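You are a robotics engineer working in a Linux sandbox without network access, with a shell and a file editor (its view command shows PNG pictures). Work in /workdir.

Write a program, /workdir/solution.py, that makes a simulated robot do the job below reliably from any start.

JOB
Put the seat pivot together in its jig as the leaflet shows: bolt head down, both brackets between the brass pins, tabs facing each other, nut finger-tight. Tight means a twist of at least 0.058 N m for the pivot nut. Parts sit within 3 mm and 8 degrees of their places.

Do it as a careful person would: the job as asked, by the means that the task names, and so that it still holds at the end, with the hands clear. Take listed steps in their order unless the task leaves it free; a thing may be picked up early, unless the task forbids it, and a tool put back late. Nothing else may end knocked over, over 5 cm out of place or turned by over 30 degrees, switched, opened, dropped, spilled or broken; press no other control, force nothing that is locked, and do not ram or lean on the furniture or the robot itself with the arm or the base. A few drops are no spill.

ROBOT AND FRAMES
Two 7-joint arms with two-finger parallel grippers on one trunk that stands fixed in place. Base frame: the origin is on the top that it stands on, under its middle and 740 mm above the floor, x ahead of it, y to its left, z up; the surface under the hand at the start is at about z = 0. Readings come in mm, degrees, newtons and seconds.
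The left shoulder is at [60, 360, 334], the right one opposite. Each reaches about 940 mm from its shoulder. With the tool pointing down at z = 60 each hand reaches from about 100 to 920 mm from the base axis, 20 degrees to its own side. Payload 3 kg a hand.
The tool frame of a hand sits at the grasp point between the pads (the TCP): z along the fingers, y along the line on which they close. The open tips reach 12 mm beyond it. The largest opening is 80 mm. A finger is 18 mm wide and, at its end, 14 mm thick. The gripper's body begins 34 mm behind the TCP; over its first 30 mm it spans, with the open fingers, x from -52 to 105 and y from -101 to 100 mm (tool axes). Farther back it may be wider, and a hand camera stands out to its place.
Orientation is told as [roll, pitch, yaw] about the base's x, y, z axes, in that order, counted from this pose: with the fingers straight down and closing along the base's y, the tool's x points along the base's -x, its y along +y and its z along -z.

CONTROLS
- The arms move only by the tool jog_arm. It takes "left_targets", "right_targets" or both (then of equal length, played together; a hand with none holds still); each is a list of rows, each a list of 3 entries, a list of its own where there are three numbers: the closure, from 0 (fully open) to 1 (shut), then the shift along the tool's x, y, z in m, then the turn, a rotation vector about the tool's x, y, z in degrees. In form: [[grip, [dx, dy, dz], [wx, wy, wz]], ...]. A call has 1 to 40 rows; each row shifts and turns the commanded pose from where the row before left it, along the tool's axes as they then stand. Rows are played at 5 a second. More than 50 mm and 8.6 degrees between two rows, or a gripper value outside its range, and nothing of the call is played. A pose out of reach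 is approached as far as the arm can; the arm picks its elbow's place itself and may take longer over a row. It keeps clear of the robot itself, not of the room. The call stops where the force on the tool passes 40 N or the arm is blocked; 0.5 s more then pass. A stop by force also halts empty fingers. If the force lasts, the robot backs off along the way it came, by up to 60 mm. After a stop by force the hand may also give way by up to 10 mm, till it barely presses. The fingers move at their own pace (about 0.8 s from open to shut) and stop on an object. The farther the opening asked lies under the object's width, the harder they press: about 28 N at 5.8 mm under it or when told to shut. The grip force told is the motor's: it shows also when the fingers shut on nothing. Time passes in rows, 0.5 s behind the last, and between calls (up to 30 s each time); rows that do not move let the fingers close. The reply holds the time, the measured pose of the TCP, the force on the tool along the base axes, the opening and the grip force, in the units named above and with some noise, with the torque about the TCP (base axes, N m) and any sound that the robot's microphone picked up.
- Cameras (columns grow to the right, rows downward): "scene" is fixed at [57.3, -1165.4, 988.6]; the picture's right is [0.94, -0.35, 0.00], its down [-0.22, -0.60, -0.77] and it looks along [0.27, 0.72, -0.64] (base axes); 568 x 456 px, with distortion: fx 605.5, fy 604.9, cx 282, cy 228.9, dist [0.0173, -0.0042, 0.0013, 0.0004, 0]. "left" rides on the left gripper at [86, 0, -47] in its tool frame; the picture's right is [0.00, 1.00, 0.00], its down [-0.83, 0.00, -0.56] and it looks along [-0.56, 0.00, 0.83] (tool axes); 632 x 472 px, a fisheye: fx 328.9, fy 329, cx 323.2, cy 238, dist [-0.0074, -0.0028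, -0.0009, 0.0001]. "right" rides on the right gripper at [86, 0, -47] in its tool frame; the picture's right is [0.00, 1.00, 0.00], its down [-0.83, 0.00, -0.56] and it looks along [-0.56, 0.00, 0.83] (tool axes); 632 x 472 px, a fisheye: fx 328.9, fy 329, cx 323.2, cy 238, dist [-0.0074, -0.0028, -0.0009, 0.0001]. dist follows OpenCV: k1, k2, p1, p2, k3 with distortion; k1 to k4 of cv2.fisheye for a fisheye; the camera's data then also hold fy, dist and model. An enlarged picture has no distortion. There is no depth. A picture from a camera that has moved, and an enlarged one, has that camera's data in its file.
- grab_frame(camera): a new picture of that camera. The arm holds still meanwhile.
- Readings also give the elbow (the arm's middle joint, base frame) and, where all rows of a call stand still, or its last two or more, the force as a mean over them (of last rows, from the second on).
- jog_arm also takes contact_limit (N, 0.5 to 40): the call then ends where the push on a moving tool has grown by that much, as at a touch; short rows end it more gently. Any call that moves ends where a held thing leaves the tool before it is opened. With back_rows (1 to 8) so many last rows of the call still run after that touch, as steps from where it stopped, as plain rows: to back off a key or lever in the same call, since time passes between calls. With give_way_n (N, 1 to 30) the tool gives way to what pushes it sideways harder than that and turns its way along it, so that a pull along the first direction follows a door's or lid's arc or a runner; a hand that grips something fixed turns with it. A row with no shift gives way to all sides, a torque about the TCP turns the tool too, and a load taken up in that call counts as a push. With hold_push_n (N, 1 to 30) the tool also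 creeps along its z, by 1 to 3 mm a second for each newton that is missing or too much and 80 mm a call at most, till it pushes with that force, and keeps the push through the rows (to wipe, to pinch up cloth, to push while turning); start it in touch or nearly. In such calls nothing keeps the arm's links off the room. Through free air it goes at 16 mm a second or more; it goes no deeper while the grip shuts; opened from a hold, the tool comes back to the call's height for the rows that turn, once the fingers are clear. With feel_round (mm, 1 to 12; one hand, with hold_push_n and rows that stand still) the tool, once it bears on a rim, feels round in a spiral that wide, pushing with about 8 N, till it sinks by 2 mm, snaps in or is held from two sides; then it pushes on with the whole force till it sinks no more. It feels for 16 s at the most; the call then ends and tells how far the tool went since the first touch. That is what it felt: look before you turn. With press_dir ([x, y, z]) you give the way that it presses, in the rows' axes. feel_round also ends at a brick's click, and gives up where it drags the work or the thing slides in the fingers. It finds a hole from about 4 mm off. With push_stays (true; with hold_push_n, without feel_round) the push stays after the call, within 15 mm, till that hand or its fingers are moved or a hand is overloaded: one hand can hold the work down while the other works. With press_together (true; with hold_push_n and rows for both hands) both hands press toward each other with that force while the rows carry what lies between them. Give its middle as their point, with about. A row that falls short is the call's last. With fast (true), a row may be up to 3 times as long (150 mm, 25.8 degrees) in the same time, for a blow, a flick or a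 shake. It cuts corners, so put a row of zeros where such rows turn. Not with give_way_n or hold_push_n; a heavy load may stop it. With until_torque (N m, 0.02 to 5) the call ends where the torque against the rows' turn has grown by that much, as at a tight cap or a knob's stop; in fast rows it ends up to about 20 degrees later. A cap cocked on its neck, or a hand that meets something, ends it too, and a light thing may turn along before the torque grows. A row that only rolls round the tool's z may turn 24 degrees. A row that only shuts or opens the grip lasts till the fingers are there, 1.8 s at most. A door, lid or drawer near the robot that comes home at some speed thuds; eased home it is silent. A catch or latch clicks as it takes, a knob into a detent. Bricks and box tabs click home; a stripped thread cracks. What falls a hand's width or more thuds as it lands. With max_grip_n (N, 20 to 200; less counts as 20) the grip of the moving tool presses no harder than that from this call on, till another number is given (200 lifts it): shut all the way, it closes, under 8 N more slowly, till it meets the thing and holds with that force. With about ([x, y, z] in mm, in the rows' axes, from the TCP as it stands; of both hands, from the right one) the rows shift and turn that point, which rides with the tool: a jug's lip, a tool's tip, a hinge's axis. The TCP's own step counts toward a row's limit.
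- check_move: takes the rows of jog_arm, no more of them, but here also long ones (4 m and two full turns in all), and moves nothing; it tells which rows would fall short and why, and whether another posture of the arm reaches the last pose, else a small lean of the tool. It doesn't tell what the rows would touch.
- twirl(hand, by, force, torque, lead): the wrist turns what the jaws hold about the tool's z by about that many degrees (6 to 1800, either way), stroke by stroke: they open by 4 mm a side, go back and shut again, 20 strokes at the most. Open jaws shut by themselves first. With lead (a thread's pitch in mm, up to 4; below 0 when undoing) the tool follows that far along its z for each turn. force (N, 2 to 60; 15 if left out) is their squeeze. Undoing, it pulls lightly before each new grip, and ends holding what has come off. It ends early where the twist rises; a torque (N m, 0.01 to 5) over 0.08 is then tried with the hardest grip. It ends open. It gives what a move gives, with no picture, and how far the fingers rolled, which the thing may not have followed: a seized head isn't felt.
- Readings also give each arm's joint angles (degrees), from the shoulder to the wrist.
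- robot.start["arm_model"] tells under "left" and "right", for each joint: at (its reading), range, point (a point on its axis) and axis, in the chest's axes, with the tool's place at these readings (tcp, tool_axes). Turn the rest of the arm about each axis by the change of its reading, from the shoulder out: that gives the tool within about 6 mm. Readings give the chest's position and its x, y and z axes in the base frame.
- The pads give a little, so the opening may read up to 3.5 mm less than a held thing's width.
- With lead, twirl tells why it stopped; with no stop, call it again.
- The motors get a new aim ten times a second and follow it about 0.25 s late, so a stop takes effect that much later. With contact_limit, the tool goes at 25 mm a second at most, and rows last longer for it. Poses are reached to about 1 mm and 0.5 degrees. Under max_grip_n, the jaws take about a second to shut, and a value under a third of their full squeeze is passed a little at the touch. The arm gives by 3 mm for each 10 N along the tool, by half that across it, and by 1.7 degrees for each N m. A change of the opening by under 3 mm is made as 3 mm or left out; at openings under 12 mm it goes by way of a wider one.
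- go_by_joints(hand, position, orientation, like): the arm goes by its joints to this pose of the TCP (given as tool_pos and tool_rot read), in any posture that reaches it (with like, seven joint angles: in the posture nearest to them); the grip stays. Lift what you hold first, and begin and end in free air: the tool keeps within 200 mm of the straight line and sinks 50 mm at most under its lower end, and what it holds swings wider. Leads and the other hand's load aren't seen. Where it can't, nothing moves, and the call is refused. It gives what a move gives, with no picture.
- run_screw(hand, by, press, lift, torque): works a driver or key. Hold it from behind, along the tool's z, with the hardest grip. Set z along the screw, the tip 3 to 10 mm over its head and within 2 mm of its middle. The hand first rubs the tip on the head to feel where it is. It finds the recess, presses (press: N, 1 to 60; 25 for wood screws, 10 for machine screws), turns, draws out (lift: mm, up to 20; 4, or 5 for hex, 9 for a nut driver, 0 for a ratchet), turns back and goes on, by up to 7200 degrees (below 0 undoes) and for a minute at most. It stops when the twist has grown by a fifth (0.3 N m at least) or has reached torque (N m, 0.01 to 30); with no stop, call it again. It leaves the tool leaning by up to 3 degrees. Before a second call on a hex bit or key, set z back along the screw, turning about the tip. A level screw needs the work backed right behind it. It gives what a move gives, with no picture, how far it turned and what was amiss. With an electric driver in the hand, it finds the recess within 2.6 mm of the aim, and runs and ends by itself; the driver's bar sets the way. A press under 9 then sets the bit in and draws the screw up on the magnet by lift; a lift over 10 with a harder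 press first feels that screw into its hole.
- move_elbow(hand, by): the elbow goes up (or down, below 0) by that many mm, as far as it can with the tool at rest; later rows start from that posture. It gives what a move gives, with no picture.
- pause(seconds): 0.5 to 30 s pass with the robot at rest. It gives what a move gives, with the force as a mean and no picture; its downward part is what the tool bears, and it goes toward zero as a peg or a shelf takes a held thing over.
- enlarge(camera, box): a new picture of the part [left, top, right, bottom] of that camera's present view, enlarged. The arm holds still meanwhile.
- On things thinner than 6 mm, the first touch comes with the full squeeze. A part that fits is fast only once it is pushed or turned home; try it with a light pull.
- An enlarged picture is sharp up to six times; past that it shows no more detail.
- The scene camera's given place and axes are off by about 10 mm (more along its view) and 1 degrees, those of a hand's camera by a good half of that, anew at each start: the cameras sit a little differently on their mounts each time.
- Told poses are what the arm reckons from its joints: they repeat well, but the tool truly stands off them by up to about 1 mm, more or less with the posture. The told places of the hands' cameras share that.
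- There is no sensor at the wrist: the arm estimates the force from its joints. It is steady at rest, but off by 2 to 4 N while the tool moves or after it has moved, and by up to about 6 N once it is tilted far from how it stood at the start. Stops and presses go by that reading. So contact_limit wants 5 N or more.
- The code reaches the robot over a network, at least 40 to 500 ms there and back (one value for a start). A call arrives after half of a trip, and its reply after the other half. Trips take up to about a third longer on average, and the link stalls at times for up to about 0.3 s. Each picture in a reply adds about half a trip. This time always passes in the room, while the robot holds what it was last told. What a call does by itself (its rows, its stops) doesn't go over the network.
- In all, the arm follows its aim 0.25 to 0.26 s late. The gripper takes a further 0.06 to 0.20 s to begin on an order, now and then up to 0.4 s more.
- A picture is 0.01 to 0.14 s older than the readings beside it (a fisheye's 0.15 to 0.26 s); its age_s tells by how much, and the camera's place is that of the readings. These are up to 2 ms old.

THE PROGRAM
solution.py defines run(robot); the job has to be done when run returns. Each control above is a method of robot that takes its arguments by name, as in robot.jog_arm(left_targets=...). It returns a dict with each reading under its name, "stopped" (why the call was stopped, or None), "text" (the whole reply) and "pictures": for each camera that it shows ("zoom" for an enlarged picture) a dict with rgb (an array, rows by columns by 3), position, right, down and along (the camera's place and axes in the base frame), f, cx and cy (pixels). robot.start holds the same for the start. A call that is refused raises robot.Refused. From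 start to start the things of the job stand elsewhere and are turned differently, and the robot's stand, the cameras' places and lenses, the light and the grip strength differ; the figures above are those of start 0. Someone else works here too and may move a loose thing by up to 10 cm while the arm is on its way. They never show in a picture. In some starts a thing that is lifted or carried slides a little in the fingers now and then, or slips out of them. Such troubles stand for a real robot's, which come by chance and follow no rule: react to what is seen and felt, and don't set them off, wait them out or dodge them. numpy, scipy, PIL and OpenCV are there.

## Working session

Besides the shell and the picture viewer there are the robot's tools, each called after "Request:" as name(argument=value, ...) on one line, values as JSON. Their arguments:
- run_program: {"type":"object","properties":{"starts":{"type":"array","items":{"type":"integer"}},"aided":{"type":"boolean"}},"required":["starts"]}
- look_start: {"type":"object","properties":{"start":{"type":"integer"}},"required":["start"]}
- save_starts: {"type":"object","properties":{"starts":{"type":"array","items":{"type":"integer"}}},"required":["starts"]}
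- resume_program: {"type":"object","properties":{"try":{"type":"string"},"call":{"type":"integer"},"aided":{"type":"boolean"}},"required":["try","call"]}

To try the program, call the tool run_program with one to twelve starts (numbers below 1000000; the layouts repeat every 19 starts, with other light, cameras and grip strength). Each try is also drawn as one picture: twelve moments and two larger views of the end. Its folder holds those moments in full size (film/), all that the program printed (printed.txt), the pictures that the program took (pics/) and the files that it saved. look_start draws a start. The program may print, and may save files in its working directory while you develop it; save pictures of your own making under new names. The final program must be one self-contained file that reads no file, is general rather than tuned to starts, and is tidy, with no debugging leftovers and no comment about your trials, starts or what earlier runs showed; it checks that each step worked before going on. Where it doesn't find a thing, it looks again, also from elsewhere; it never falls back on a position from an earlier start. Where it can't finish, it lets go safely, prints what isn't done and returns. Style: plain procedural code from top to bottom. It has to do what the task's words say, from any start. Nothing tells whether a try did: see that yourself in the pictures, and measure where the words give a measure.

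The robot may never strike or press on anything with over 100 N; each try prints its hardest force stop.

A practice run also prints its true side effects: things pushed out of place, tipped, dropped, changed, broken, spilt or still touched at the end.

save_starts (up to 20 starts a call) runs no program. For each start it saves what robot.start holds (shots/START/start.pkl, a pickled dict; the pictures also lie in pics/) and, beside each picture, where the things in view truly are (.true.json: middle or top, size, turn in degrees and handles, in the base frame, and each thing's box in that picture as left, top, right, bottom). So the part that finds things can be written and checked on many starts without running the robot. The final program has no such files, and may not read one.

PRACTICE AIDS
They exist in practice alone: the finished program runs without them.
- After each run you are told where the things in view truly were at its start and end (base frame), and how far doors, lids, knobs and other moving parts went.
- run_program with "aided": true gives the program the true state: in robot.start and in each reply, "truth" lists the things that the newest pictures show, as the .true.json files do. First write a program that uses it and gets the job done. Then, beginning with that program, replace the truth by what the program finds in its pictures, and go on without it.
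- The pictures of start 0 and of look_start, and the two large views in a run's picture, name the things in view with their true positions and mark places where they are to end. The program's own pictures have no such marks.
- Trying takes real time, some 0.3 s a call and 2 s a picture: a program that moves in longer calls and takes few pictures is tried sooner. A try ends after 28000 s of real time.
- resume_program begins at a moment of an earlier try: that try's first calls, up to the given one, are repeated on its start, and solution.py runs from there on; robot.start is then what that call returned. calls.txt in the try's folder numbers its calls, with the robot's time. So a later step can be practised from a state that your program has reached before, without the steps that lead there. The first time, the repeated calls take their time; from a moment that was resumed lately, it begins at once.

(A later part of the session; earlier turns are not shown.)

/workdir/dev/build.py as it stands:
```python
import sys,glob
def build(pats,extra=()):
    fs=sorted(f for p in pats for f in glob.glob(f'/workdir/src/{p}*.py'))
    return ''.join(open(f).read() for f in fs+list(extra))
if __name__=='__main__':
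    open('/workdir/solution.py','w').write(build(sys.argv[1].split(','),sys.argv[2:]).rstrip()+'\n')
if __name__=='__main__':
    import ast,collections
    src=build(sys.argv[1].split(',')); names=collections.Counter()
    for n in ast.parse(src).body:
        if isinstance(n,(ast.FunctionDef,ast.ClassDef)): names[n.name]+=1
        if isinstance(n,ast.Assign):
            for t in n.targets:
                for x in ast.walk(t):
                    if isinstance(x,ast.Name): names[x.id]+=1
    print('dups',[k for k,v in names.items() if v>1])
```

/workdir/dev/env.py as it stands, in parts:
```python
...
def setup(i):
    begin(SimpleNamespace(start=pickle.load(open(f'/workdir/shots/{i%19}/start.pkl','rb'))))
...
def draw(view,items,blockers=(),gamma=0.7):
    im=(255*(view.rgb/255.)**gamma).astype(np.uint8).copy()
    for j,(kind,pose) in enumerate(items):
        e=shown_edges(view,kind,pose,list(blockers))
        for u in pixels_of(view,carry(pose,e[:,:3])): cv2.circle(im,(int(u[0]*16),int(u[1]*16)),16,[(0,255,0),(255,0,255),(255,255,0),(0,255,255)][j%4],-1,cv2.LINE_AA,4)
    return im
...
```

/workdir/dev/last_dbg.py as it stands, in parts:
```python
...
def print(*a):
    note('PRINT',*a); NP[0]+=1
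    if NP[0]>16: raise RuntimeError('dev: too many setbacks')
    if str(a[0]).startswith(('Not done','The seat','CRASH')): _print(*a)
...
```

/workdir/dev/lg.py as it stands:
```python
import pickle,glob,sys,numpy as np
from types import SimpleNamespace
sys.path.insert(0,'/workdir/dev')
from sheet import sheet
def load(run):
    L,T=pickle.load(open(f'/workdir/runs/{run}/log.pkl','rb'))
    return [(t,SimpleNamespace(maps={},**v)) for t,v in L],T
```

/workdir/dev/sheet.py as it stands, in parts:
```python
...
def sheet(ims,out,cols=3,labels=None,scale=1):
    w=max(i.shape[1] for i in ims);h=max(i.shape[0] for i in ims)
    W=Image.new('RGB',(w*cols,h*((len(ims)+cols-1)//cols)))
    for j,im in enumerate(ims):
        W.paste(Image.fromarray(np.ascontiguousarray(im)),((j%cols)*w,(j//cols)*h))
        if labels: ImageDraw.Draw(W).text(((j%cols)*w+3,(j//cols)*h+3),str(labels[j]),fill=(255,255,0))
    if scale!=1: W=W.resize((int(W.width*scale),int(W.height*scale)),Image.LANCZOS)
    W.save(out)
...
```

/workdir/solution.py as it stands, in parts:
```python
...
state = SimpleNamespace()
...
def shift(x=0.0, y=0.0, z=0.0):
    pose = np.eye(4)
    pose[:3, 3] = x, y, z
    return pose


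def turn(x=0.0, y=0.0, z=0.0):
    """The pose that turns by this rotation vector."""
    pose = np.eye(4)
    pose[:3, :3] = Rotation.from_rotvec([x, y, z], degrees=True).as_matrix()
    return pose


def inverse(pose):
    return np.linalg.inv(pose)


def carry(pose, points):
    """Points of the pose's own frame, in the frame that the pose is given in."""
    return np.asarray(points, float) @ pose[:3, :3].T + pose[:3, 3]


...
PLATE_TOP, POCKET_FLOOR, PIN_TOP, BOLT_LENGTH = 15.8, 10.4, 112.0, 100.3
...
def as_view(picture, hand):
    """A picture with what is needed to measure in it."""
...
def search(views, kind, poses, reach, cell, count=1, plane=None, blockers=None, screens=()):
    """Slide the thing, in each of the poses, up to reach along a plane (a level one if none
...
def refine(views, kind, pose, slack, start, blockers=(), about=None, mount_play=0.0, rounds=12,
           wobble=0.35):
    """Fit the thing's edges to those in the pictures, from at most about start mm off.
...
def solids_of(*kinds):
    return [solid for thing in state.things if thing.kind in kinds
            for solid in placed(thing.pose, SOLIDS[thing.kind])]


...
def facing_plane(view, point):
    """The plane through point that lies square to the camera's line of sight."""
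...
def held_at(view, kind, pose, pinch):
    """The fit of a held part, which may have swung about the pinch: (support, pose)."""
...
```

```bash
cd /workdir && sed -n 2044,2130p solution.py && sed -n 2204,2543p solution.py
```

```text
def holding(hand):
    held = state.held[hand]
    return held.width - 5 < state.reading[hand + "_finger_gap"] < held.width + 2.5


def check_grip(hand):
    if not holding(hand):
        raise Setback("the fingers do not hold the %s" % state.held[hand].kind)


def held_at(view, kind, pose, pinch):
    """The fit of a held part, which may have swung about the pinch: (support, pose)."""
    rolls = (0, 6, -6, 12, -12, 20, -20) if kind in BRACKETS else (0,)
    swing = 180 if kind == "nut" else 90 if kind in RINGS else 50
    fits = []
    for angles in (range(-12, 13, 2), range(-swing, swing, 5)):
        poses = [pinch @ turn(x=roll) @ turn(y=angle) @ inverse(pinch) @ pose
                 for roll in rolls for angle in sorted(angles, key=abs)]
        fits.append(match(view, kind, poses, facing_plane(view, view.target), 7,
                          (2, 0.5, 2, 2, 4, 2), about=pinch))
        if fits[0][0] > 0.58:
            break
    return fits[-1] if fits[-1][0] > max(0.4, fits[0][0] + 0.08) else fits[0]


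def look_at_held(hand):
    """Measure how the part sits between the fingers."""
    check_grip(hand)
    held, tool = state.held[hand], tool_pose(hand)
    kind, pose = held.kind, tool @ held.pose
    pinch = tool @ shift(*held.pinch)
    if kind == "bolt":
        middle, radius = carry(pose, (0, 0, -40)), 62
    else:
        middle, radius = middle_of(kind, pose), size_in_view(kind, pose)
    views = [close_up(hand, middle, radius)]
    support, pose = held_at(views[0], kind, pose, pinch)
    if kind == "bolt" and not is_lying(held.taken_from):
        head = carry(pose, (0, 0, 3 - BOLT_LENGTH))
        views.append(close_up(hand, head, 16))
        poses = [pose @ turn(z=yaw) for yaw in range(-30, 30, 3)]
        pose = search(views[1:], kind, poses, 1.5, 0.25, 1, facing_plane(views[1], head), [])[0][1]
        support, pose = refine(views, kind, pose, (0.5, 0.5, 1, 0.3, 0.3, 3), 0.4, wobble=0)
    elif kind in BRACKETS:
        views.append(close_up(hand, pose[:3, 3], 24))
        support, pose = refine(views, kind, pose, (1, 1, 1, 1, 1, 1), 0.4, wobble=0)
    change = inverse(tool @ held.pose) @ pose
    if support < 0.35:
        raise Setback("the %s cannot be made out between the fingers" % kind)
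    held.pose = inverse(tool) @ pose
    if tilt_of(change) > 25:
        raise Setback("the %s has swung round between the fingers" % kind)


def pick_up(thing, plan):
    """Grasp the part as planned, lift it and see how it is held."""
    kind, hand, poses, width = thing.kind, plan.hand, plan.poses, plan.width
    set_opening(hand, plan.opening)
    travel(hand, *poses)
    play(hand, still(hand))
    grasp = look_before_grasp(hand, thing) @ poses[1]
    for distance, step in ((30, 5), (8, 5), (3, 2.5), (0, 1.5)):
        if press(hand, backed_off(grasp, distance), step) and distance:
            raise Setback("the fingers met something above the %s" % kind)
    tool = tool_pose(hand)
    state.grip[hand] = 1.0
    play(hand, still(hand, 3))
    pose = inverse(tool) @ thing.pose
    points = carry(pose, skin(SOLIDS[kind], 2))
    pinched = points[(np.abs(points - (0, 0, 1)) < (9, plan.opening / 2 + 4, 11)).all(1)]
    middle = (pinched.min(0) + pinched.max(0)) / 2
    forget(thing)
    state.held[hand] = SimpleNamespace(kind=kind, width=width, pinch=middle * (1, 0, 1),
                                       pose=shift(y=-middle[1]) @ pose, taken_at=tool,
                                       taken_from=thing.pose)
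    check_grip(hand)
    glide(hand, shift(z=45) @ tool, length=9)
    look_at_held(hand)


# ---------------------------------------------------------------- putting in place

FIRM = 30.0
TIGHT = 0.12
PITCH = 1.25


def aim_at_seat(hand, hover):
    """From above the jig: the tool's poses for the part to meet the bolt, and to be seated."""
    held = state.held[hand]
    glide(hand, lookout(hand, hover), length=20)
    look_at_held(hand)
    look_at_jig(hand)
    seat = nearest_alike(held.kind, seat_of(held.kind), tool_pose(hand) @ held.pose)
    seated = seat @ inverse(held.pose)
    entry = shift(z=entry_height(held.kind)) @ seated
    if held.kind == "nut":
        entry = leaning_to(look_at_tip(hand)) @ entry
    elif held.kind != "bolt":
        entry = shift(*look_at_tip(hand)[:2] - seat[:2, 3]) @ entry
    return entry, seated


def height_over(hand, pose):
    return tool_pose(hand)[2, 3] - pose[2, 3]


def feel_way_in(hand, entry):
    """Lower the held part to its entry and a little beyond. Returns whether it went in."""
    held = state.held[hand]
    rim_level = (entry @ held.pose)[2, 3]
    for height, step, limit in ((9, 4, 6), (4.5, 2, 6), (1.5, 1.2, 6), (-6, 1.0, 10)):
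        if press(hand, shift(z=height) @ entry, step, limit):
            break
    if held.kind != "tube":
        look_at_held(hand)
    depth = rim_level - (tool_pose(hand) @ held.pose)[2, 3]
    if held.kind == "tube" and depth > -1.5 or held.kind == "spacer" and 1.2 < depth < 3:
        # A ring that binds must be pushed on: drawing it back would lift the bolt.
        for limit in (FIRM, FIRM + 8):
            press(hand, shift(z=-14) @ entry, 1.5, limit)
            if height_over(hand, entry) < -4:
                break
        return height_over(hand, entry) < -1.5
    return depth > 2.5


def let_go(hand):
    held = state.held[hand]
    set_opening(hand, held.width + 8)
    state.held[hand] = None


def slide_home(hand, hover, drop):
    """Bring the held part into its pocket or onto the bolt, and down to where it is let go."""
    kind = state.held[hand].kind
    limit = FIRM if kind == "tube" else 10
    for offset in [(0, 0), (0, 0)] + list(arc((0, 0), 0.6, 0, 300, 6)):
        entry, seated = aim_at_seat(hand, hover)
        glide(hand, shift(z=HOVER - 4) @ entry)
        if feel_way_in(hand, shift(*offset) @ entry):
            if height_over(hand, seated) > drop + 4:
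                press(hand, shift(z=drop + 3) @ seated, 4, limit)
            press(hand, shift(z=drop or -1.5) @ seated, 1.0, limit)
            check_grip(hand)
            return entry
        print("The %s did not go in; aiming anew" % kind)
        glide(hand, shift(z=HOVER) @ entry, length=6)
    raise Setback("the %s does not go in" % kind)


def tighten(hand, seated):
    """Turn the nut between the fingers. Returns whether it ran home and is tight."""
    rolled = 0
    for _ in range(5):
        reply = command("twirl", hand=hand, by=900, force=15, torque=TIGHT, lead=PITCH)
        rolled += abs(reply["fingers rolled"])
        if "torque asked for" in (reply["stopped"] or "") and abs(reply["fingers rolled"]) < 30:
            return rolled > 900
        if height_over(hand, seated) < -3:
            break
    return False


def screw_on(hand, hover):
    """Set the held nut on the bolt's tip and turn it until it is tight; else take it off again."""
    entry, seated = aim_at_seat(hand, hover)
    glide(hand, shift(z=HOVER - 4) @ entry)
    press(hand, shift(z=4) @ entry, 2)
    press(hand, entry @ shift(z=4), 0.8)
    check_grip(hand)
    if tighten(hand, seated):
        return entry
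    for _ in range(3):
        command("twirl", hand=hand, by=-1200, force=15, lead=-PITCH)
        if holding(hand):
            break
    else:
        let_go(hand)
        state.lost_at = seated[:3, 3]
    raise Setback("the nut did not run home")


def height_on_bolt(view, thing):
    """Find a fitted part along the bolt. Returns the support and its height above its seat."""
    kind, seat = thing.kind, thing.pose
    others = solids_of("jig") + fitted_solids(leave_out=thing)
    if kind == "bolt":
        support, pose = bolt_at(view, seat, 3, others)
        height = np.linalg.norm((pose - seat)[:3, 3])
    else:
        top = POCKET_FLOOR + BOLT_LENGTH - seat[2, 3]
        turns = [turn(z=yaw) for yaw in range(0, 60, 10)] if kind == "nut" else [turn()]
        if kind in BRACKETS:
            turns = [turn(z=35) @ turn(y=droop) @ turn(z=-35) for droop in (0, 3, 6, 9)]
        poses = [shift(z=z) @ seat @ each for z in np.arange(0, top, 1.5) for each in turns]
        cell = cell_for(view, seat[:3, 3])
        guesses = search([view], kind, poses, 2, cell, 4, seat, others)
        fits = []
        for guess in [seat] + [pose for _, pose in guesses]:
            guess = shift(*(seat - guess)[:2, 3] / 2) @ guess
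            fits.append(refine([view], kind, guess, (0.5, 0.5, 1.5, 1.5, 1.5, 2), 1.2, others))
        support, pose = max(fits, key=lambda fit: fit[0] - 0.002 * fit[1][2, 3])
        height = pose[2, 3] - seat[2, 3]
    return support, height


def is_seated(hand, thing):
    """Look whether the part just let go sits on its seat, from elsewhere too if need be."""
    middle, seen = middle_of(thing.kind, thing.pose), False
    radius = 70 if thing.kind in BRACKETS else 24 + HEIGHT.get(thing.kind, 0) / 2
    for yaws in (None, (0, 40, -40), (-80, -120, 80, 120)):
        try:
            if yaws:
                go_to_look([hand], middle, 220, 35, yaws, state.things)
            look_at_jig(hand)
            for lift in (0, 45) if thing.pose[2, 3] < 70 else (0,):
                support, height = height_on_bolt(close_up(hand, middle + lift * UP, radius), thing)
                if support > 0.38 and height < 3.5:
                    return True
                seen = seen or support > 0.45
        except Setback as setback:
            print("Could not look at the stack:", setback)
    if seen and thing.kind != "bolt":
        return False
    forget(thing)
    state.lost_at = middle
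    raise Setback("the %s is not in its place" % thing.kind)


def press_down(hand, thing):
    """Push the top part of the stack home, with a fingertip on each side of the bolt."""
    top = thing.pose[2, 3] + HEIGHT[thing.kind] / 2
    points, ways = hand_skin(12, 3), []
    for yaw in range(0, 360, 30):
        home = pointing_down((*thing.pose[:2, 3], top + 12), yaw)
        if hand_room(points, [shift(z=2) @ home], solids_of("jig", "leaflet")) > 2:
            ways.append((0, [shift(z=PIN_TOP + 55 - top) @ home, home]))
    poses = easiest(hand, ways)[1]
    if poses is None:
        raise Setback("the %s cannot be pressed down" % thing.kind)
    travel(hand, *poses)
    set_opening(hand, 12)
    before = the("jig").pose
    look_at_jig(hand)
    home = the("jig").pose @ inverse(before) @ poses[1]
    for limit in (FIRM, FIRM + 8):
        if height_over(hand, home) > 8:
            press(hand, shift(z=5) @ home, 3, limit)
        press(hand, shift(z=-14) @ home, 1.2, limit)
        if height_over(hand, home) < 2.2:
            break
    glide(hand, poses[0], length=12)


def put_in_place(hand):
    """Carry the held part to the jig, set it on its seat and see that it is there."""
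    held = state.held[hand]
    kind = held.kind
    seats = [seat_of(kind) @ turn(z=yaw) for yaw in range(0, 360, 60)] if kind == "bolt" else None
    poses = easiest(hand, ways_to_put(kind, inverse(held.pose), held.width, 0, seats))[1]
    if poses is None:
        raise Setback("the %s cannot be put in place as it is held" % kind)
    drop = poses[1][2, 3] - poses[0][2, 3] + entry_height(kind) + HOVER
    travel(hand, *poses)
    entry = screw_on(hand, poses[0]) if kind == "nut" else slide_home(hand, poses[0], drop)
    let_go(hand)
    thing = add_thing(kind, seat_of(kind))
    thing.fitted, thing.hand = True, hand
    glide(hand, shift(z=(entry - tool_pose(hand))[2, 3] + HOVER + 10) @ tool_pose(hand), length=12)


def make_sure(thing):
    """See that the part last put in place sits on its seat, and help it there if not."""
    kind, hand = thing.kind, thing.hand
    if kind == "tube":
        press_down(hand, thing)
    if is_seated(hand, thing):
        return
    if thing.pose[2, 3] < 50:
        print("The %s sits high, out of the fingertips' reach; the tube will push it home" % kind)
        return
    if kind != "nut":
        press_down(hand, thing)
    if kind == "nut" or not is_seated(hand, thing):
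        raise Setback("the %s sits too high" % kind)


# ---------------------------------------------------------------- the job

def withdraw(hand):
    """Raise a hand that stands close to things."""
    tool = tool_pose(hand)
    if hand_room(hand_points(hand, 10), [tool], obstacles() + TABLE, 60) < 30:
        play(hand, rows_through(hand, [backed_off(tool, 45)], 8) + still(hand), contact_limit=15)


def set_down(hand):
    """Set the held part down in a free place."""
    held = state.held[hand]
    withdraw(hand)
    above, down, clear = plan_to_set_down(hand)
    travel(hand, above, down, clear)
    if not press(hand, shift(z=6) @ down, 4):
        press(hand, down, 1.2)
    check_grip(hand)
    add_thing(held.kind, tool_pose(hand) @ held.pose)
    let_go(hand)
    glide(hand, clear, length=8)


def set_aside(thing):
    """Move a part that lies awkwardly to the open table."""
    plan = plan_grasp(thing, for_jig=False)
    if plan is None:
        forget(thing)
        state.visits.append((middle_of(thing.kind, thing.pose)[:2], None))
        raise Setback("there is no way to grasp the %s" % thing.kind)
    print("Moving the %s to a better place" % thing.kind)
    pick_up(thing, plan)
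    set_down(plan.hand)


def clear_the_jig():
    """Move the small parts away that the growing stack would hem in."""
    for thing in list(state.things):
        if (thing.kind in SMALL and np.linalg.norm((thing.pose - the("jig").pose)[:2, 3]) < 260
                and hemmed_in_later(thing)):
            seen = inspect(thing.kind, thing.pose)
            if seen is not None:
                set_aside(seen)


def recover():
    """After a setback: empty the hands, and look for a part that has gone astray."""
    for hand in HANDS:
        held = state.held[hand]
        if held is not None:
            play(hand, still(hand, 4))
            if holding(hand):
                set_down(hand)
            else:
                state.lost_at = middle_of(held.kind, tool_pose(hand) @ held.pose)
                let_go(hand)
        withdraw(hand)
    if state.lost_at is not None:
        place, state.lost_at = state.lost_at, None
        look_around(place)


def persist(what, action, *arguments):
    """Carry out an action, in several attempts if need be."""
    for attempt in range(7):
        check_time()
        try:
            if attempt:
                recover()
            return action(*arguments)
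        except Setback as setback:
            print("Setback with %s: %s" % (what, setback))
    raise GiveUp("gave up on %s" % what)


def fetch(kind):
    """Pick up the next part so that it can go into the jig, after moving it if it lies badly.

    Returns the hand that holds it.
    """
    for _ in range(4):
        thing = locate(kind)
        plan = plan_grasp(thing, for_jig=True) if right_side_up(kind, thing.pose) else None
        if plan is not None:
            pick_up(thing, plan)
            return plan.hand
        set_aside(thing)
    raise Setback("the %s cannot be grasped so that it fits" % kind)


def fit(step):
    """Fetch the part of this step and put it in place."""
    if steps_done() == step:
        put_in_place(fetch(ORDER[step]))
    make_sure([thing for thing in state.things if thing.fitted][-1])


def lower_here(hand):
    """Lower the held part onto whatever is under it, and let go."""
    press(hand, shift(z=12 - tool_pose(hand)[2, 3]) @ tool_pose(hand), 4)
    let_go(hand)


def finish():
    """Leave the hands empty and clear of the work."""
    for hand in HANDS:
        for action in (set_down, lower_here, withdraw, park):
            try:
                if state.held[hand] is not None or action in (withdraw, park):
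                    action(hand)
            except (Setback, GiveUp) as setback:
                print("While clearing the %s hand: %s" % (hand, setback))


def get_bearings():
    """Survey the table, find how the cameras sit, and note where everything is."""
    wide, closer = survey()
    note_fixtures(wide, closer)
    for hand in HANDS:
        calibrate(hand)
    jig = the("jig").pose
    note_fixtures(wide, closer)
    the("jig").pose = jig
    note_parts(closer)


def run(robot):
    begin(robot)
    done = 0
    try:
        persist("finding the jig", get_bearings)
        persist("clearing the jig", clear_the_jig)
        for kind in ORDER:
            persist("the " + kind, fit, done)
            done += 1
        print("The seat pivot is assembled and its nut is tight.")
    except GiveUp as reason:
        print("Not done (%s). Still to be fitted: %s." % (reason, ", ".join(ORDER[done:])))
    finish()
```

```bash
cd /workdir && cat > dev/zooms.py <<'EOF'
import sys,glob,numpy as np
from PIL import Image
sys.path.insert(0,'/workdir/dev'); from sheet import sheet
ims=[];labels=[]
for a in sys.argv[1:]:
    if '_' in a: d=sorted(glob.glob('/workdir/runs/%s'%a))[-1]; continue
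    ims.append(np.array(Image.open(f'{d}/pics/{int(a):03d}_zoom.png').convert('RGB').resize((632,632)))); labels.append(d[-2:]+':'+a)
n=len(ims); sheet(ims,'/workdir/v/a.png',min(n,3 if n<7 else 4),labels=labels,scale=1 if n<3 else .7 if n<7 else .55)
EOF
python3 dev/zooms.py 045_start76 119 120 125 128 135 136 139 142 149 150 174 176
```

```text
(no output)
```

View /workdir/v/a.png

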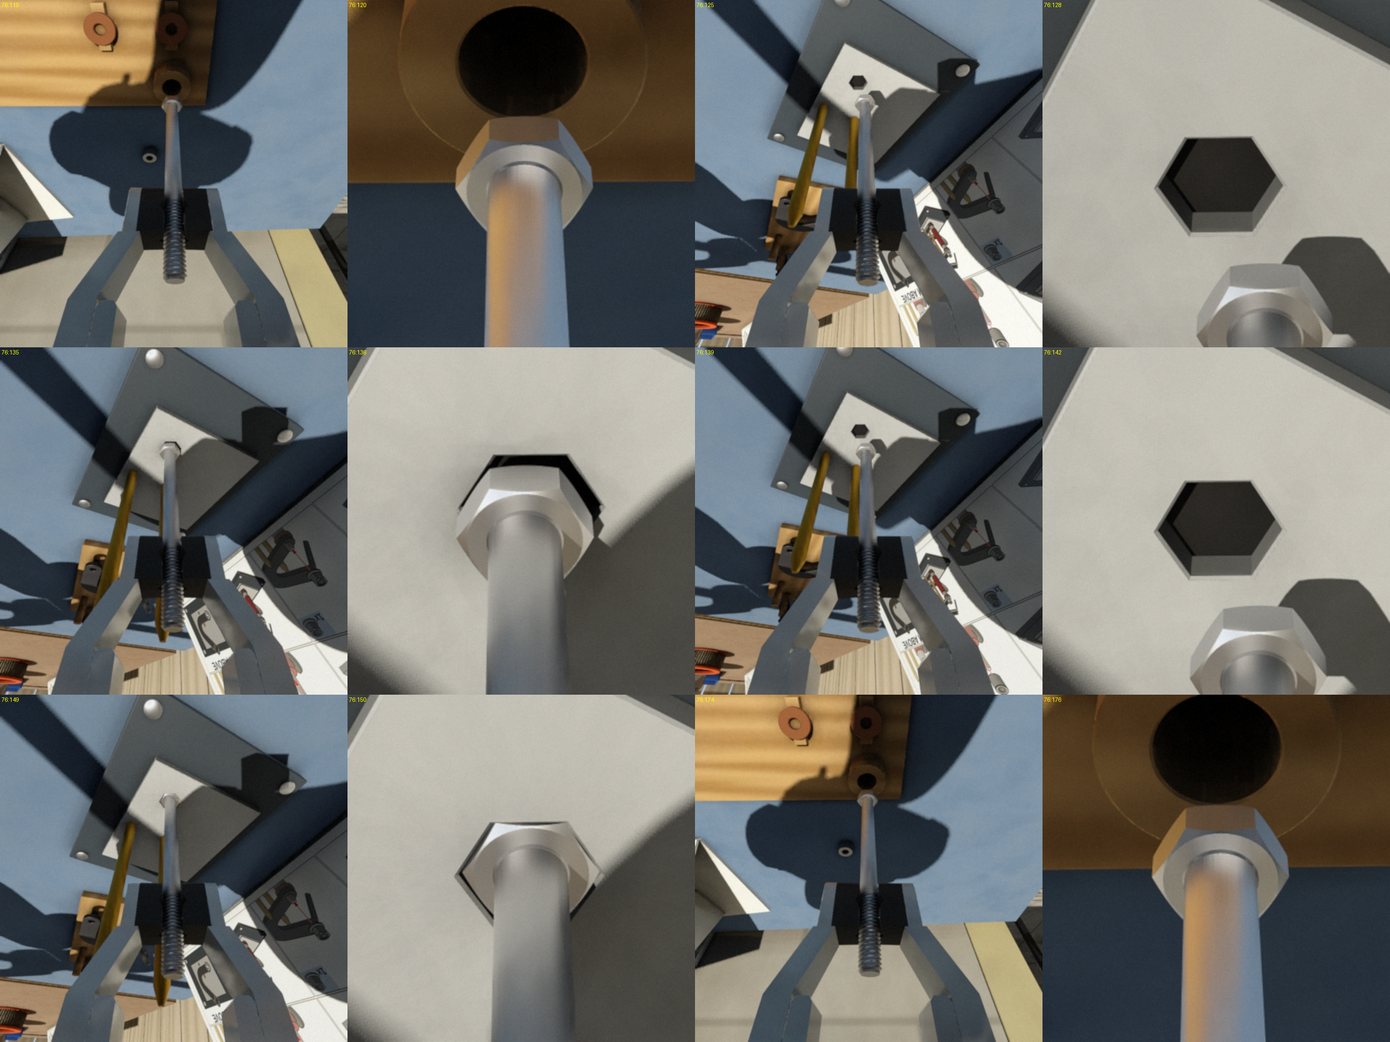

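```bash
cd /workdir && sed -n 794,853p solution.py && sed -n 1067,1139p solution.py && cat runs/045_start76/pics/149_zoom.json | tr -d ' \n' | cut -c1-700; echo; cat dev/env.py | head -40
```

```text
def as_view(picture, hand):
    """A picture with what is needed to measure in it."""
    u, _, v = np.linalg.svd(np.array([picture["right"], picture["down"], picture["along"]]).T)
    told = shift(*picture["position"])
    told[:3, :3] = u @ v
    return SimpleNamespace(
        rgb=picture["rgb"], told=told, hand=hand, tool=tool_pose(hand), maps={},
        opening=state.reading[hand + "_finger_gap"], dist=picture.get("dist"),
        focal=np.array([picture["f"], picture.get("fy", picture["f"])]),
        middle=np.array([picture["cx"], picture["cy"]]))


def camera_of(view):
    return view.told @ state.mount[view.hand]


def project(view, points):
    """Pixels of points that are given in the camera's frame."""
    flat, depth = points[..., :2], points[..., 2:]
    if view.dist is None:
        return flat / np.maximum(depth, 1e-3) * view.focal + view.middle
    angle = np.arctan2(np.linalg.norm(flat, axis=-1, keepdims=True), depth)
    bent = angle * np.polyval(np.r_[view.dist[::-1], 1], angle ** 2)
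    return unit(flat) * bent * view.focal + view.middle


def pixels_of(view, points):
    return project(view, carry(inverse(camera_of(view)), points))


def in_frame(view, pixels, margin=4):
    size = np.array(view.rgb.shape[1::-1])
    return ((pixels > margin) & (pixels < size - 1 - margin)).all(-1)


def present_view(hand):
    """The hand camera's lens and place as it now stands, without a new picture."""
    view = as_view(state.robot.start["pictures"][hand], hand)
    view.told = tool_pose(hand) @ state.camera_in_tool[hand]
    return view


def enlarge(hand, box):
    return as_view(command("enlarge", camera=hand, box=box)["pictures"]["zoom"], hand)


def close_up(hand, point, radius):
    """An enlarged picture of the ball of this radius round point."""
    view = present_view(hand)
    middle = pixels_of(view, point)
    half = radius / np.linalg.norm(point - camera_of(view)[:3, 3]) * view.focal[0]
    low = np.maximum(middle - max(half, 30), 0)
    high = np.minimum(middle + max(half, 30), view.rgb.shape[1::-1])
    if (high - low < 20).any():
        raise Setback("the place to look at is out of the camera's view")
    view = enlarge(hand, [*low.tolist(), *high.tolist()])
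    view.target = point
    return view


def refine(views, kind, pose, slack, start, blockers=(), about=None, mount_play=0.0, rounds=12,
           wobble=0.35):
    """Fit the thing's edges to those in the pictures, from at most about start mm off.

    slack tells how far it may shift along and turn about the axes of the pose about (its
    own if none is given). Several views may each be off by about wobble mm. With mount_play
    the camera's seat on its hand is fitted too. Returns the share of the edges that the
    pictures bear out, and the pose.
    """
    hand = views[0].hand
    mount = state.mount[hand]
    about = pose if about is None else about
    inner = inverse(about) @ pose
    wobble *= len(views) > 1
    prior = np.r_[slack, mount_play * np.array([6, 6, 6, 0.7, 0.7, 0.7]), [wobble] * 2 * len(views)]
    free = np.flatnonzero(prior)
    x, support = np.zeros(len(prior)), [0.0]
    for done in np.minimum(1, np.arange(rounds) / (rounds - 3)):
        now = nudged(about, x) @ inner
        square, pull, support = np.diag(prior[free] ** -2.0), -x[free] / prior[free] ** 2, []
        for k, view in enumerate(views):
            edges = shown_edges(view, kind, now, list(blockers))
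            if len(edges) < 8:
                continue
            seen = moved_edges(inverse(camera_of(view)) @ now, edges)
            scale = view.focal[0] / np.median(seen[:, 2])
            pixels = project(view, seen[:, :3])
            runs = (project(view, seen[:, :3] + 0.01 * seen[:, 3:6]) - pixels) / 0.01 / scale
            normals = unit(runs)[:, ::-1] * (-1, 1)
            rates = normals[:, :, None] * view.focal[0] / seen[:, 2:3, None]
            rates = np.c_[rates[..., 0], -(rates[..., 0] * seen[:, :2]).sum(1) / seen[:, 2]]
            own = rates @ (inverse(camera_of(view)) @ nudged(about, x))[:3, :3]
            slopes = np.zeros((len(edges), len(prior)))
            slopes[:, :3] = rates @ (inverse(camera_of(view)) @ about)[:3, :3]
            slopes[:, 3:6] = np.radians(np.cross(carry(inner, edges[:, :3]), own))
            slopes[:, 6:12] = -np.c_[rates, np.radians(np.cross(seen[:, :3], rates))]
            slopes[:, 12 + 2 * k:14 + 2 * k] = scale * normals
            finest = max(1.0, 0.13 * scale)
            sigma = max(finest, start * scale) ** (1 - done) * finest ** done
            offsets, weights, votes = edge_offsets(
                view, pixels + scale * x[12 + 2 * k:14 + 2 * k], normals, sigma)
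            weights *= np.minimum(1, (runs ** 2).sum(1) * 4) / sigma ** 2
            square += slopes[:, free].T @ (weights[:, None] * slopes[:, free])
            pull += slopes[:, free].T @ (weights * offsets)
            support += list(votes)
        x[free] += np.linalg.solve(square, pull)
        state.mount[hand] = nudged(mount, x[6:12])
    return float(np.sum(support) / (len(support) + 10)), nudged(about, x) @ inner


def cell_for(view, point):
    return max(0.45, 2.2 * np.linalg.norm(camera_of(view)[:3, 3] - point) / view.focal[0])


def match(view, kind, poses, plane, reach, slack, blockers=(), about=None):
    """Search along the plane, then refine the first pose and the best finds about the plane's
    origin, or the pose about. Returns the best (support, pose)."""
    cell = cell_for(view, plane[:3, 3])
    guesses = [poses[0]] + [pose for _, pose in search([view], kind, poses, reach, cell, 3, plane,
                                                       list(blockers))]
    about = shift(*plane[:3, 3]) if about is None else about
    fits = [refine([view], kind, guess, slack, 1.5 * cell, blockers,
                   guess @ inverse(poses[0]) @ about) for guess in guesses]
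    return max(fits, key=lambda fit: fit[0] + 0.02 * (fit is fits[0]))


# ---------------------------------------------------------------- the work place

STATIONS = [("left", 230), ("left", -20), ("right", -250), ("right", -540)]
ON_TABLE = (10, 10, 0, 0, 0, 5)
SOLIDS["unknown"] = [block((380, -500, 0), (790, 200, 270))]


{"position":[328.7,-54.1,142.3],"right":[0.8703,0.4925,0.0024],"down":[0.4043,-0.7173,0.5675],"along":[0.2812,-0.4929,-0.8234],"f":353.2,"cx":305.5,"cy":180.1,"age_s":0.197}

import sys,pickle,time,os
sys.path.insert(0,'/workdir/dev')
from build import build
from lg import *
exec(compile(build(os.environ.get('PARTS','0,1,2,3,4,5,6').split(',')),'<src>','exec'))
np.set_printoptions(precision=1,suppress=True,linewidth=170)
def setup(i):
    begin(SimpleNamespace(start=pickle.load(open(f'/workdir/shots/{i%19}/start.pkl','rb'))))
def survey_log(i): setup(i); return load('%s_start%d'%('006' if i<10 else '007',i))
def draw(view,items,blockers=(),gamma=0.7):
    im=(255*(view.rgb/255.)**gamma).astype(np.uint8).copy()
    for j,(kind,pose) in enumerate(items):
        e=shown_edges(view,kind,pose,list(blockers))
        for u in pixels_of(view,carry(pose,e[:,:3])): cv2.circle(im,(int(u[0]*16),int(u[1]*16)),16,[(0,255,0),(255,0,255),(255,255,0),(0,255,255)][j%4],-1,cv2.LINE_AA,4)
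    return im
def truths(T,name): return [t for t in T if name in t['name']]
def cal_log(run):
    setup(int(run.split('start')[1])); L,T=load(run); m,th=pickle.load(open(f'/workdir/runs/{run}/state.pkl','rb'))
    state.mount=m; state.things=[SimpleNamespace(kind=k,pose=p,fitted=False) for k,p in th if k in SOLIDS]; return L,T
def bright(v,g=0.7): return (255*(v.rgb/255.)**g).astype(np.uint8)
def rough_log(i):
    """survey log with the mounts roughly fitted to the true boards"""
    L,T=survey_log(i); f=f'/workdir/dev/cache/rough{i}.pkl'
    if not os.path.exists(f):
        W=[v for t,v in L if t=='wide']; th=[]
        for h,kind,V in(('left','board',W[:2]),('right','rest',W[2:])):
            t=truths(T,{'rest':'bracket rest'}.get(kind,kind))[0]; p=shift(*t['centre'][:2])@turn(z=t['yaw'])
            q=max([refine([v],kind,search([v],kind,[p],30,2)[0][1],ON_TABLE,3) for v in V],key=lambda r:r[0])[1]
            state.mount[h]=shift(*V[0].told[:3,:3].T@(p[:3,3]-q[:3,3])); refine(V,kind,p,(.3,.3,0,0,0,.3),4,mount_play=1,rounds=20); th.append((kind,p))
        th+=[('leaflet',find_fixture(W[1:3],"leaflet",270,range(-120,-60,2),0,4)[1]),('jig',find_fixture(W[1:3],'jig',0,range(-100,-80,2),14,3)[1])]
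        os.makedirs('/workdir/dev/cache',exist_ok=True); pickle.dump((state.mount,th),open(f,'wb'))
    state.mount,th=pickle.load(open(f,'rb')); state.things=[SimpleNamespace(kind=k,pose=p,fitted=False) for k,p in th]; return L,T
def note(*a): print(*a)
def zooms(L):
    S=[v for t,v in L if t=='survey']
    for j,v in enumerate(S): v.target=np.array([(210,480)[j%2],v.told[1,3],0])
    return S
def restore(path):
    """load a state_<call>.pkl snapshot"""
    import re
```

```bash
cd /workdir && python3 dev/zooms.py 045_start76 190 191 366 374 380 381 605 045_start80 409 416 417 440 502
```

```text
(no output)
```

View /workdir/v/a.png

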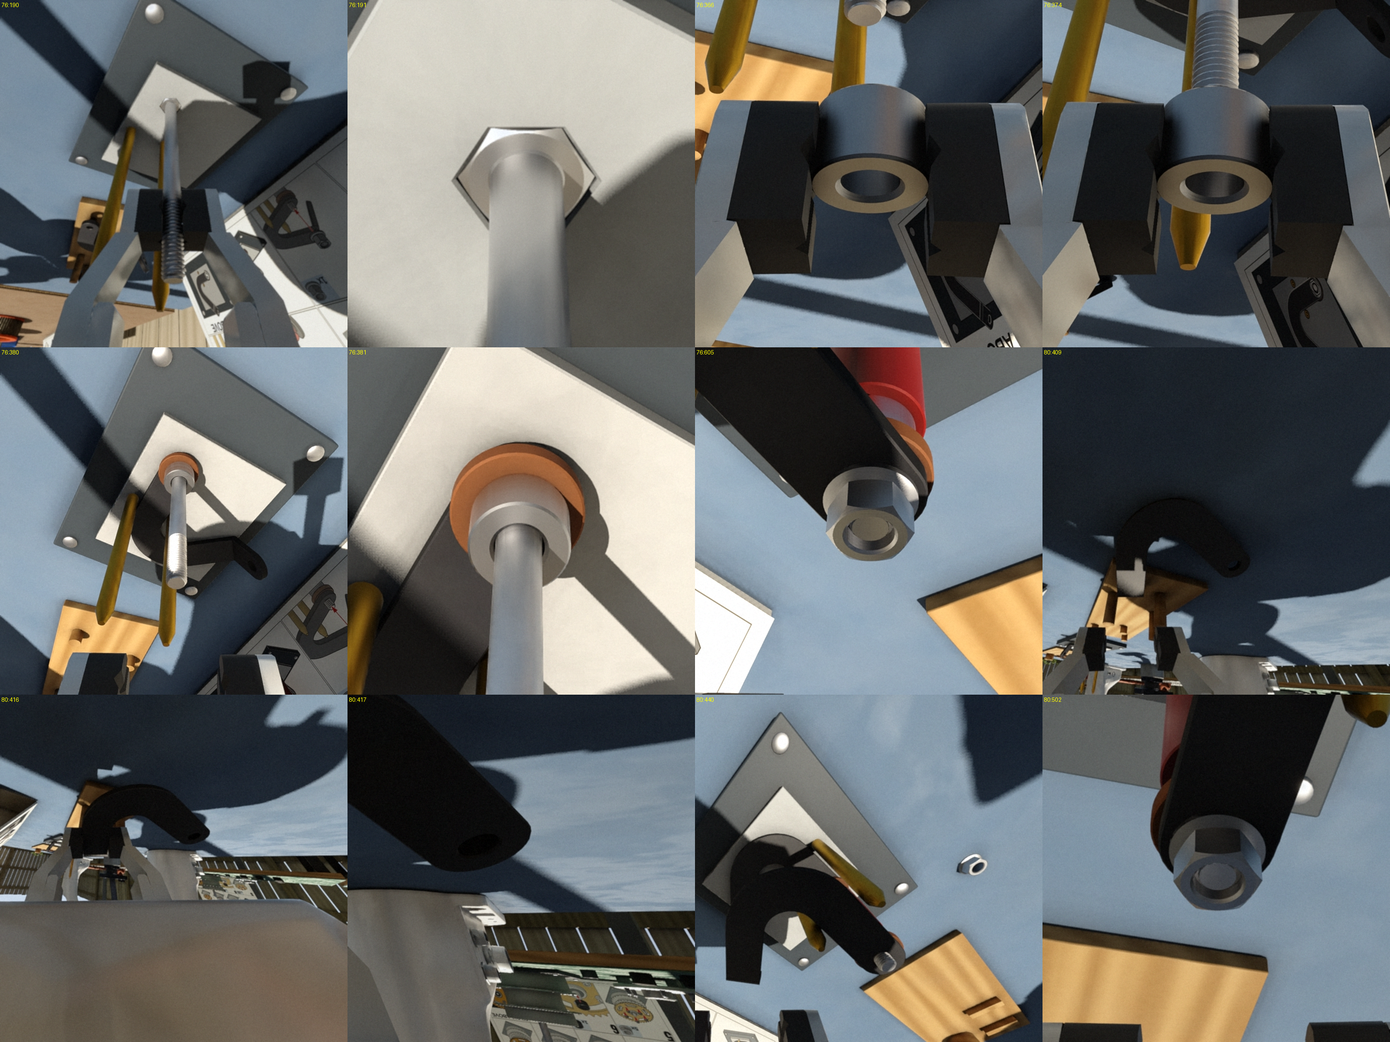

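```bash
cd /workdir && sed -n 774,791p solution.py; sed -n 2153,2168p solution.py; sed -n 1794,1817p solution.py; sed -n 911,950p solution.py; grep -n '"jig"' solution.py | head -5; ls shots | wc -l
```

```text
def begin(robot):
    state.robot, state.reading = robot, robot.start
    state.grip = dict.fromkeys(HANDS, 0.0)
    state.held = dict.fromkeys(HANDS)
    state.unreached = {hand: [] for hand in HANDS}
    state.mount = {hand: np.eye(4) for hand in HANDS}
    state.camera_in_tool = {
        hand: inverse(tool_pose(hand)) @ as_view(robot.start["pictures"][hand], hand).told
        for hand in HANDS}
    state.things, state.leads, state.visits, state.lost_at = [], [], [], None
    state.bumps = 0


# ---------------------------------------------------------------- pictures

# Where the wanted view is out of reach: (more distance, least slant, the tool's lean).
VIEW_VARIANTS = ((0, 0, 0), (0, 0, -25), (50, 0, 0), (50, 0, -25),
                 (55, 40, 0), (55, 40, 25), (130, 0, -25), (130, 40, 0))
def look_at_jig(hand):
    """Measure the jig as this hand now sees it, and move the fitted parts' poses with it."""
    jig = the("jig")
    view = close_up(hand, carry(jig.pose, (18, 8, 45)), 85)
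    support, pose = refine([view], "jig", jig.pose, (1.5, 1.5, 1, 0, 0, 0.15), 1.2,
                           carried_by(hand) + fitted_solids())
    if support < 0.35:
        raise Setback("the jig cannot be made out")
    if not fitted_solids():
        view = close_up(hand, carry(pose, (0, 0, PLATE_TOP)), 18)
        support, pose = refine([view], "jig", pose, (0.3, 0.3, 0, 0, 0, 0), 0.4, carried_by(hand))
    change = pose @ inverse(jig.pose)
    for thing in state.things:
        if thing.fitted or thing is jig:
            thing.pose = change @ thing.pose

def seat_at(step):
    """Where the part of this step of the leaflet belongs."""
    if step == 0:
        return the("jig").pose @ shift(z=POCKET_FLOOR + BOLT_LENGTH)
    below = sum(HEIGHT[kind] for kind in ORDER[1:step])
    return the("jig").pose @ shift(z=PLATE_TOP + below + HEIGHT[ORDER[step]] / 2)


def seat_of(kind):
    """Where the bolt, or else the next part, belongs."""
    return seat_at(ORDER.index(kind, 0 if kind == "bolt" else steps_done()))


def steps_done():
    return sum(thing.fitted for thing in state.things)


def entry_height(kind):
    """How far above its seat the part is when it first meets the pocket or the bolt."""
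    if kind == "bolt":
        return PLATE_TOP - POCKET_FLOOR
    return POCKET_FLOOR + BOLT_LENGTH - seat_of(kind)[2, 3] + HEIGHT[kind] / 2


def own_hand(view):
    return placed(view.tool, HAND_BODY[:1] + fingers(view.opening))


def hidden(solids, eye, points, depth):
    """Which points are seen from eye only through more than depth of a solid."""
    result = np.zeros(len(points), bool)
    start = points + 1.5 * unit(eye - points)
    for solid in solids:
        frame, half, _ = solid
        local = (start - frame[:3, 3]) @ frame[:3, :3]
        run = (eye - start) @ frame[:3, :3] + 1e-9
        one, two = (-half + depth - local) / run, (half - depth - local) / run
        enter = np.maximum(np.minimum(one, two).max(1), 0)
        leave = np.minimum(np.maximum(one, two).min(1), 1)
        hit = np.flatnonzero((enter < leave) & ~result)
        if len(hit):
            parts = np.linspace(enter[hit], leave[hit], 7)[1:-1, :, None]
            inside = distance_to([solid], start[hit] + parts * (eye - start[hit]))
            result[hit] = inside.min(0) < -depth
    return result


def facing(edges, eye):
    """The edges that face the eye, which is given in their own frame."""
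    sight = eye - edges[:, :3]
    first, second = (edges[:, 6:9] * sight).sum(1) > 0, (edges[:, 9:12] * sight).sum(1) > 0
    return edges[np.where(edges[:, 12] > 0, first != second, first | second)]


def shown_edges(view, kind, pose, blockers):
    """The edges of a thing at pose that this view shows, in the thing's frame."""
    eye = camera_of(view)[:3, 3]
    edges = facing(EDGES[kind], carry(inverse(pose), eye))
    points = carry(pose, edges[:, :3])
    keep = in_frame(view, pixels_of(view, points))
    edges, points = edges[keep], points[keep]
    return edges[~(hidden(placed(pose, SOLIDS[kind]), eye, points, 0.6)
                   | hidden(blockers + own_hand(view), eye, points, -0.5))]

312:EDGES["jig"] = np.vstack(
317:SOLIDS["jig"] = ([block((-60, -50, 0), (110, 80, 10)), block((-24, -24, 10), (82, 66, PLATE_TOP))]
1170:                                  screens=solids_of("leaflet", "jig", "board")):
1183:    add_thing("jig", find_fixture(wide, "jig", 0, range(0, 360, 3), 14, 3)[1])
1207:    jig = the("jig")
19
```

```bash
cd /workdir && cat > dev/t76.py <<'EOF'
import sys,json
sys.path.insert(0,'/workdir/dev')
from env import *
from PIL import Image
setup(76)
def pic(n,hand='left',opening=6.):
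    d='/workdir/runs/045_start76/pics/%03d_zoom'%n
    p=json.load(open(d+'.json')); p['rgb']=np.array(Image.open(d+'.png').convert('RGB'))
    v=as_view(p,hand); v.tool=v.told@inverse(state.camera_in_tool[hand]); v.opening=opening; return v
jig=shift(370,-130,0)@turn(z=-90)
v=pic(127)
best=search([v],'jig',[jig],12,1)[0][1]
state.mount['left']=shift(*v.told[:3,:3].T@(jig[:3,3]-best[:3,3]))
print(refine([pic(127),pic(141),pic(181),pic(182)],'jig',jig,(.3,.3,0,0,0,.3),3,mount_play=1,rounds=20)[0])
state.things=[SimpleNamespace(kind='jig',pose=jig,fitted=False)]
ims=[]
for a,b,z in((135,136,0),(149,150,-5),(190,191,-5),(230,231,-5)):
    V=[pic(a),pic(b)]
    pose=jig@shift(z=PLATE_TOP+z+BOLT_LENGTH)
    V[0].target=carry(pose,(0,0,-40))
    s1,p=held_at(V[0],'bolt',pose,V[0].tool)
    head=carry(p,(0,0,3-BOLT_LENGTH))
    q=search(V[1:],'bolt',[p@turn(z=y) for y in range(-30,30,3)],1.5,.25,1,facing_plane(V[1],head),[])[0][1]
    s2,q=refine(V,'bolt',q,(0.5,0.5,1,0.3,0.3,3),0.4,wobble=0)
    s3,r=refine(V,'bolt',q,(0.5,0.5,1,0.3,0.3,3),0.4,solids_of('jig'),wobble=0)
    print(a,round(s1,2),round(s2,2),round(s3,2),carry(p,(0,0,-BOLT_LENGTH)),carry(q,(0,0,-BOLT_LENGTH)),carry(r,(0,0,-BOLT_LENGTH)))
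    if a==149: ims=[draw(V[0],[('bolt',p)]),draw(V[1],[('bolt',q)])]
Image.fromarray(np.hstack([np.array(Image.fromarray(i).resize((600,600))) for i in ims])).save('/workdir/v/a.png')
EOF
python3 dev/t76.py; cmp solution.py dev/final_v1.py
```

```text
0.6139426231384277
135 0.44 0.5 0.5 [ 369.6 -131.3   15.5] [ 369.8 -131.2   15.5] [ 369.8 -131.2   15.5]
149 0.38 0.32 0.44 [ 370.4 -131.5   10.2] [ 370.2 -130.2    9.9] [ 370.  -129.9   10.4]
190 0.39 0.29 0.42 [ 370.3 -131.3   10.5] [ 370.  -130.6   10.1] [ 370.  -130.3   10.1]
230 0.44 0.38 0.46 [ 370.3 -131.5   10.6] [ 370.1 -131.2   10.7] [ 369.7 -130.1   10.8]
```

View /workdir/v/a.png

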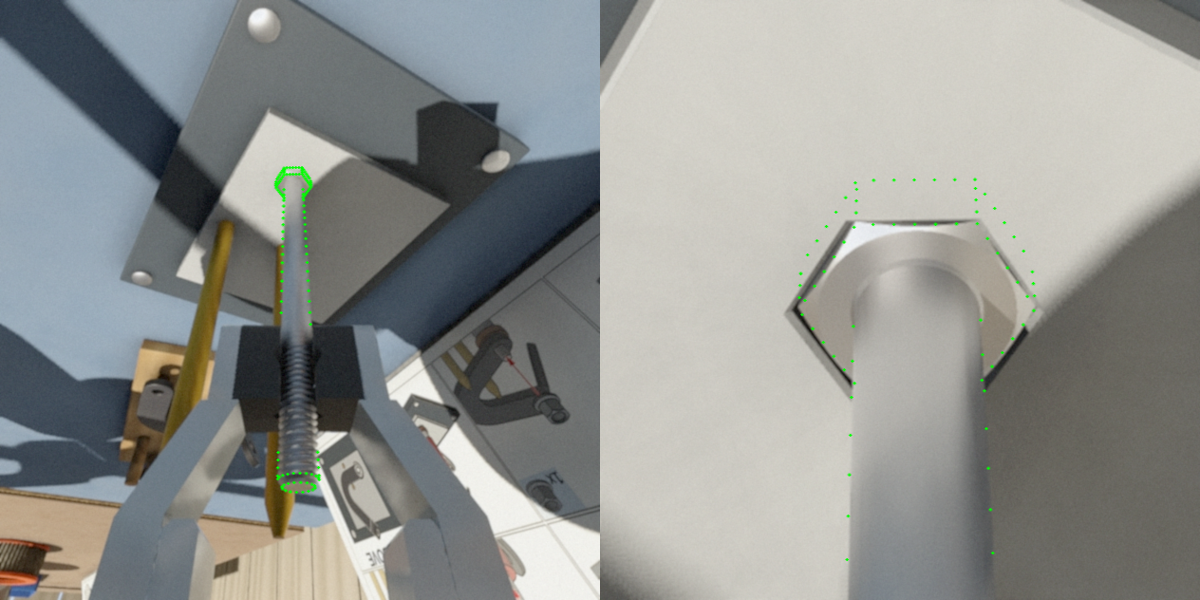

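```bash
cd /workdir/dev && sed -n 1,30p ed.py && grep -n "0.3, 0.3, 3), 0.4, wobble=0" ../src/*.py && grep -n "(2, 0.5, 2, 2, 4, 2), about=pinch" ../src/*.py && grep -n -A32 "^def look_at_held" ../src/*.py | cut -d- -f3- | head -50
```

```text
def sub(p,a,b):
    p='/workdir/'+p; s=open(p).read(); assert s.count(a)==1,(p,a,s.count(a)); open(p,'w').write(s.replace(a,b))
def redef(p,name,new):
    """replace top-level function `name` (and what follows up to the next top-level statement)"""
    import re
    p='/workdir/'+p; s=open(p).read(); m=re.search(r'^(@cache\n)?def %s\(.*?(?=^\S(?<!\))|\Z)'%name,s,re.S|re.M); assert m,name
    open(p,'w').write(s[:m.start()]+(new.strip('\n')+'\n\n\n' if new.strip() else '')+s[m.end():])
../src/60_job.py:66:        support, pose = refine(views, kind, pose, (0.5, 0.5, 1, 0.3, 0.3, 3), 0.4, wobble=0)
../src/60_job.py:43:                          (2, 0.5, 2, 2, 4, 2), about=pinch))
../src/60_job.py:49:def look_at_held(hand):
    """Measure how the part sits between the fingers."""
    check_grip(hand)
    held, tool = state.held[hand], tool_pose(hand)
    kind, pose = held.kind, tool @ held.pose
    pinch = tool @ shift(*held.pinch)
    if kind == "bolt":
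        middle, radius = carry(pose, (0, 0, -40)), 62
    else:
        middle, radius = middle_of(kind, pose), size_in_view(kind, pose)
    views = [close_up(hand, middle, radius)]
    support, pose = held_at(views[0], kind, pose, pinch)
    if kind == "bolt" and not is_lying(held.taken_from):
        head = carry(pose, (0, 0, 3 - BOLT_LENGTH))
        views.append(close_up(hand, head, 16))
        poses = [pose @ turn(z=yaw) for yaw in range(-30, 30, 3)]
        pose = search(views[1:], kind, poses, 1.5, 0.25, 1, facing_plane(views[1], head), [])[0][1]
        support, pose = refine(views, kind, pose, (0.5, 0.5, 1, 0.3, 0.3, 3), 0.4, wobble=0)
    elif kind in BRACKETS:
        views.append(close_up(hand, pose[:3, 3], 24))
        support, pose = refine(views, kind, pose, (1, 1, 1, 1, 1, 1), 0.4, wobble=0)
    change = inverse(tool @ held.pose) @ pose
    note("held", kind, support, change[:3, 3], twist_of(change), state.reading[hand + "_finger_gap"], view=views[-1], items=[(kind, pose)])
    if support < 0.35:
        raise Setback("the %s cannot be made out between the fingers" % kind)
    held.pose = inverse(tool) @ pose
    if tilt_of(change) > 25:
        raise Setback("the %s has swung round between the fingers" % kind)


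def pick_up(thing, plan):
    """Grasp the part as planned, lift it and see how it is held."""
    kind, hand, poses, width = thing.kind, plan.hand, plan.poses, plan.width
```

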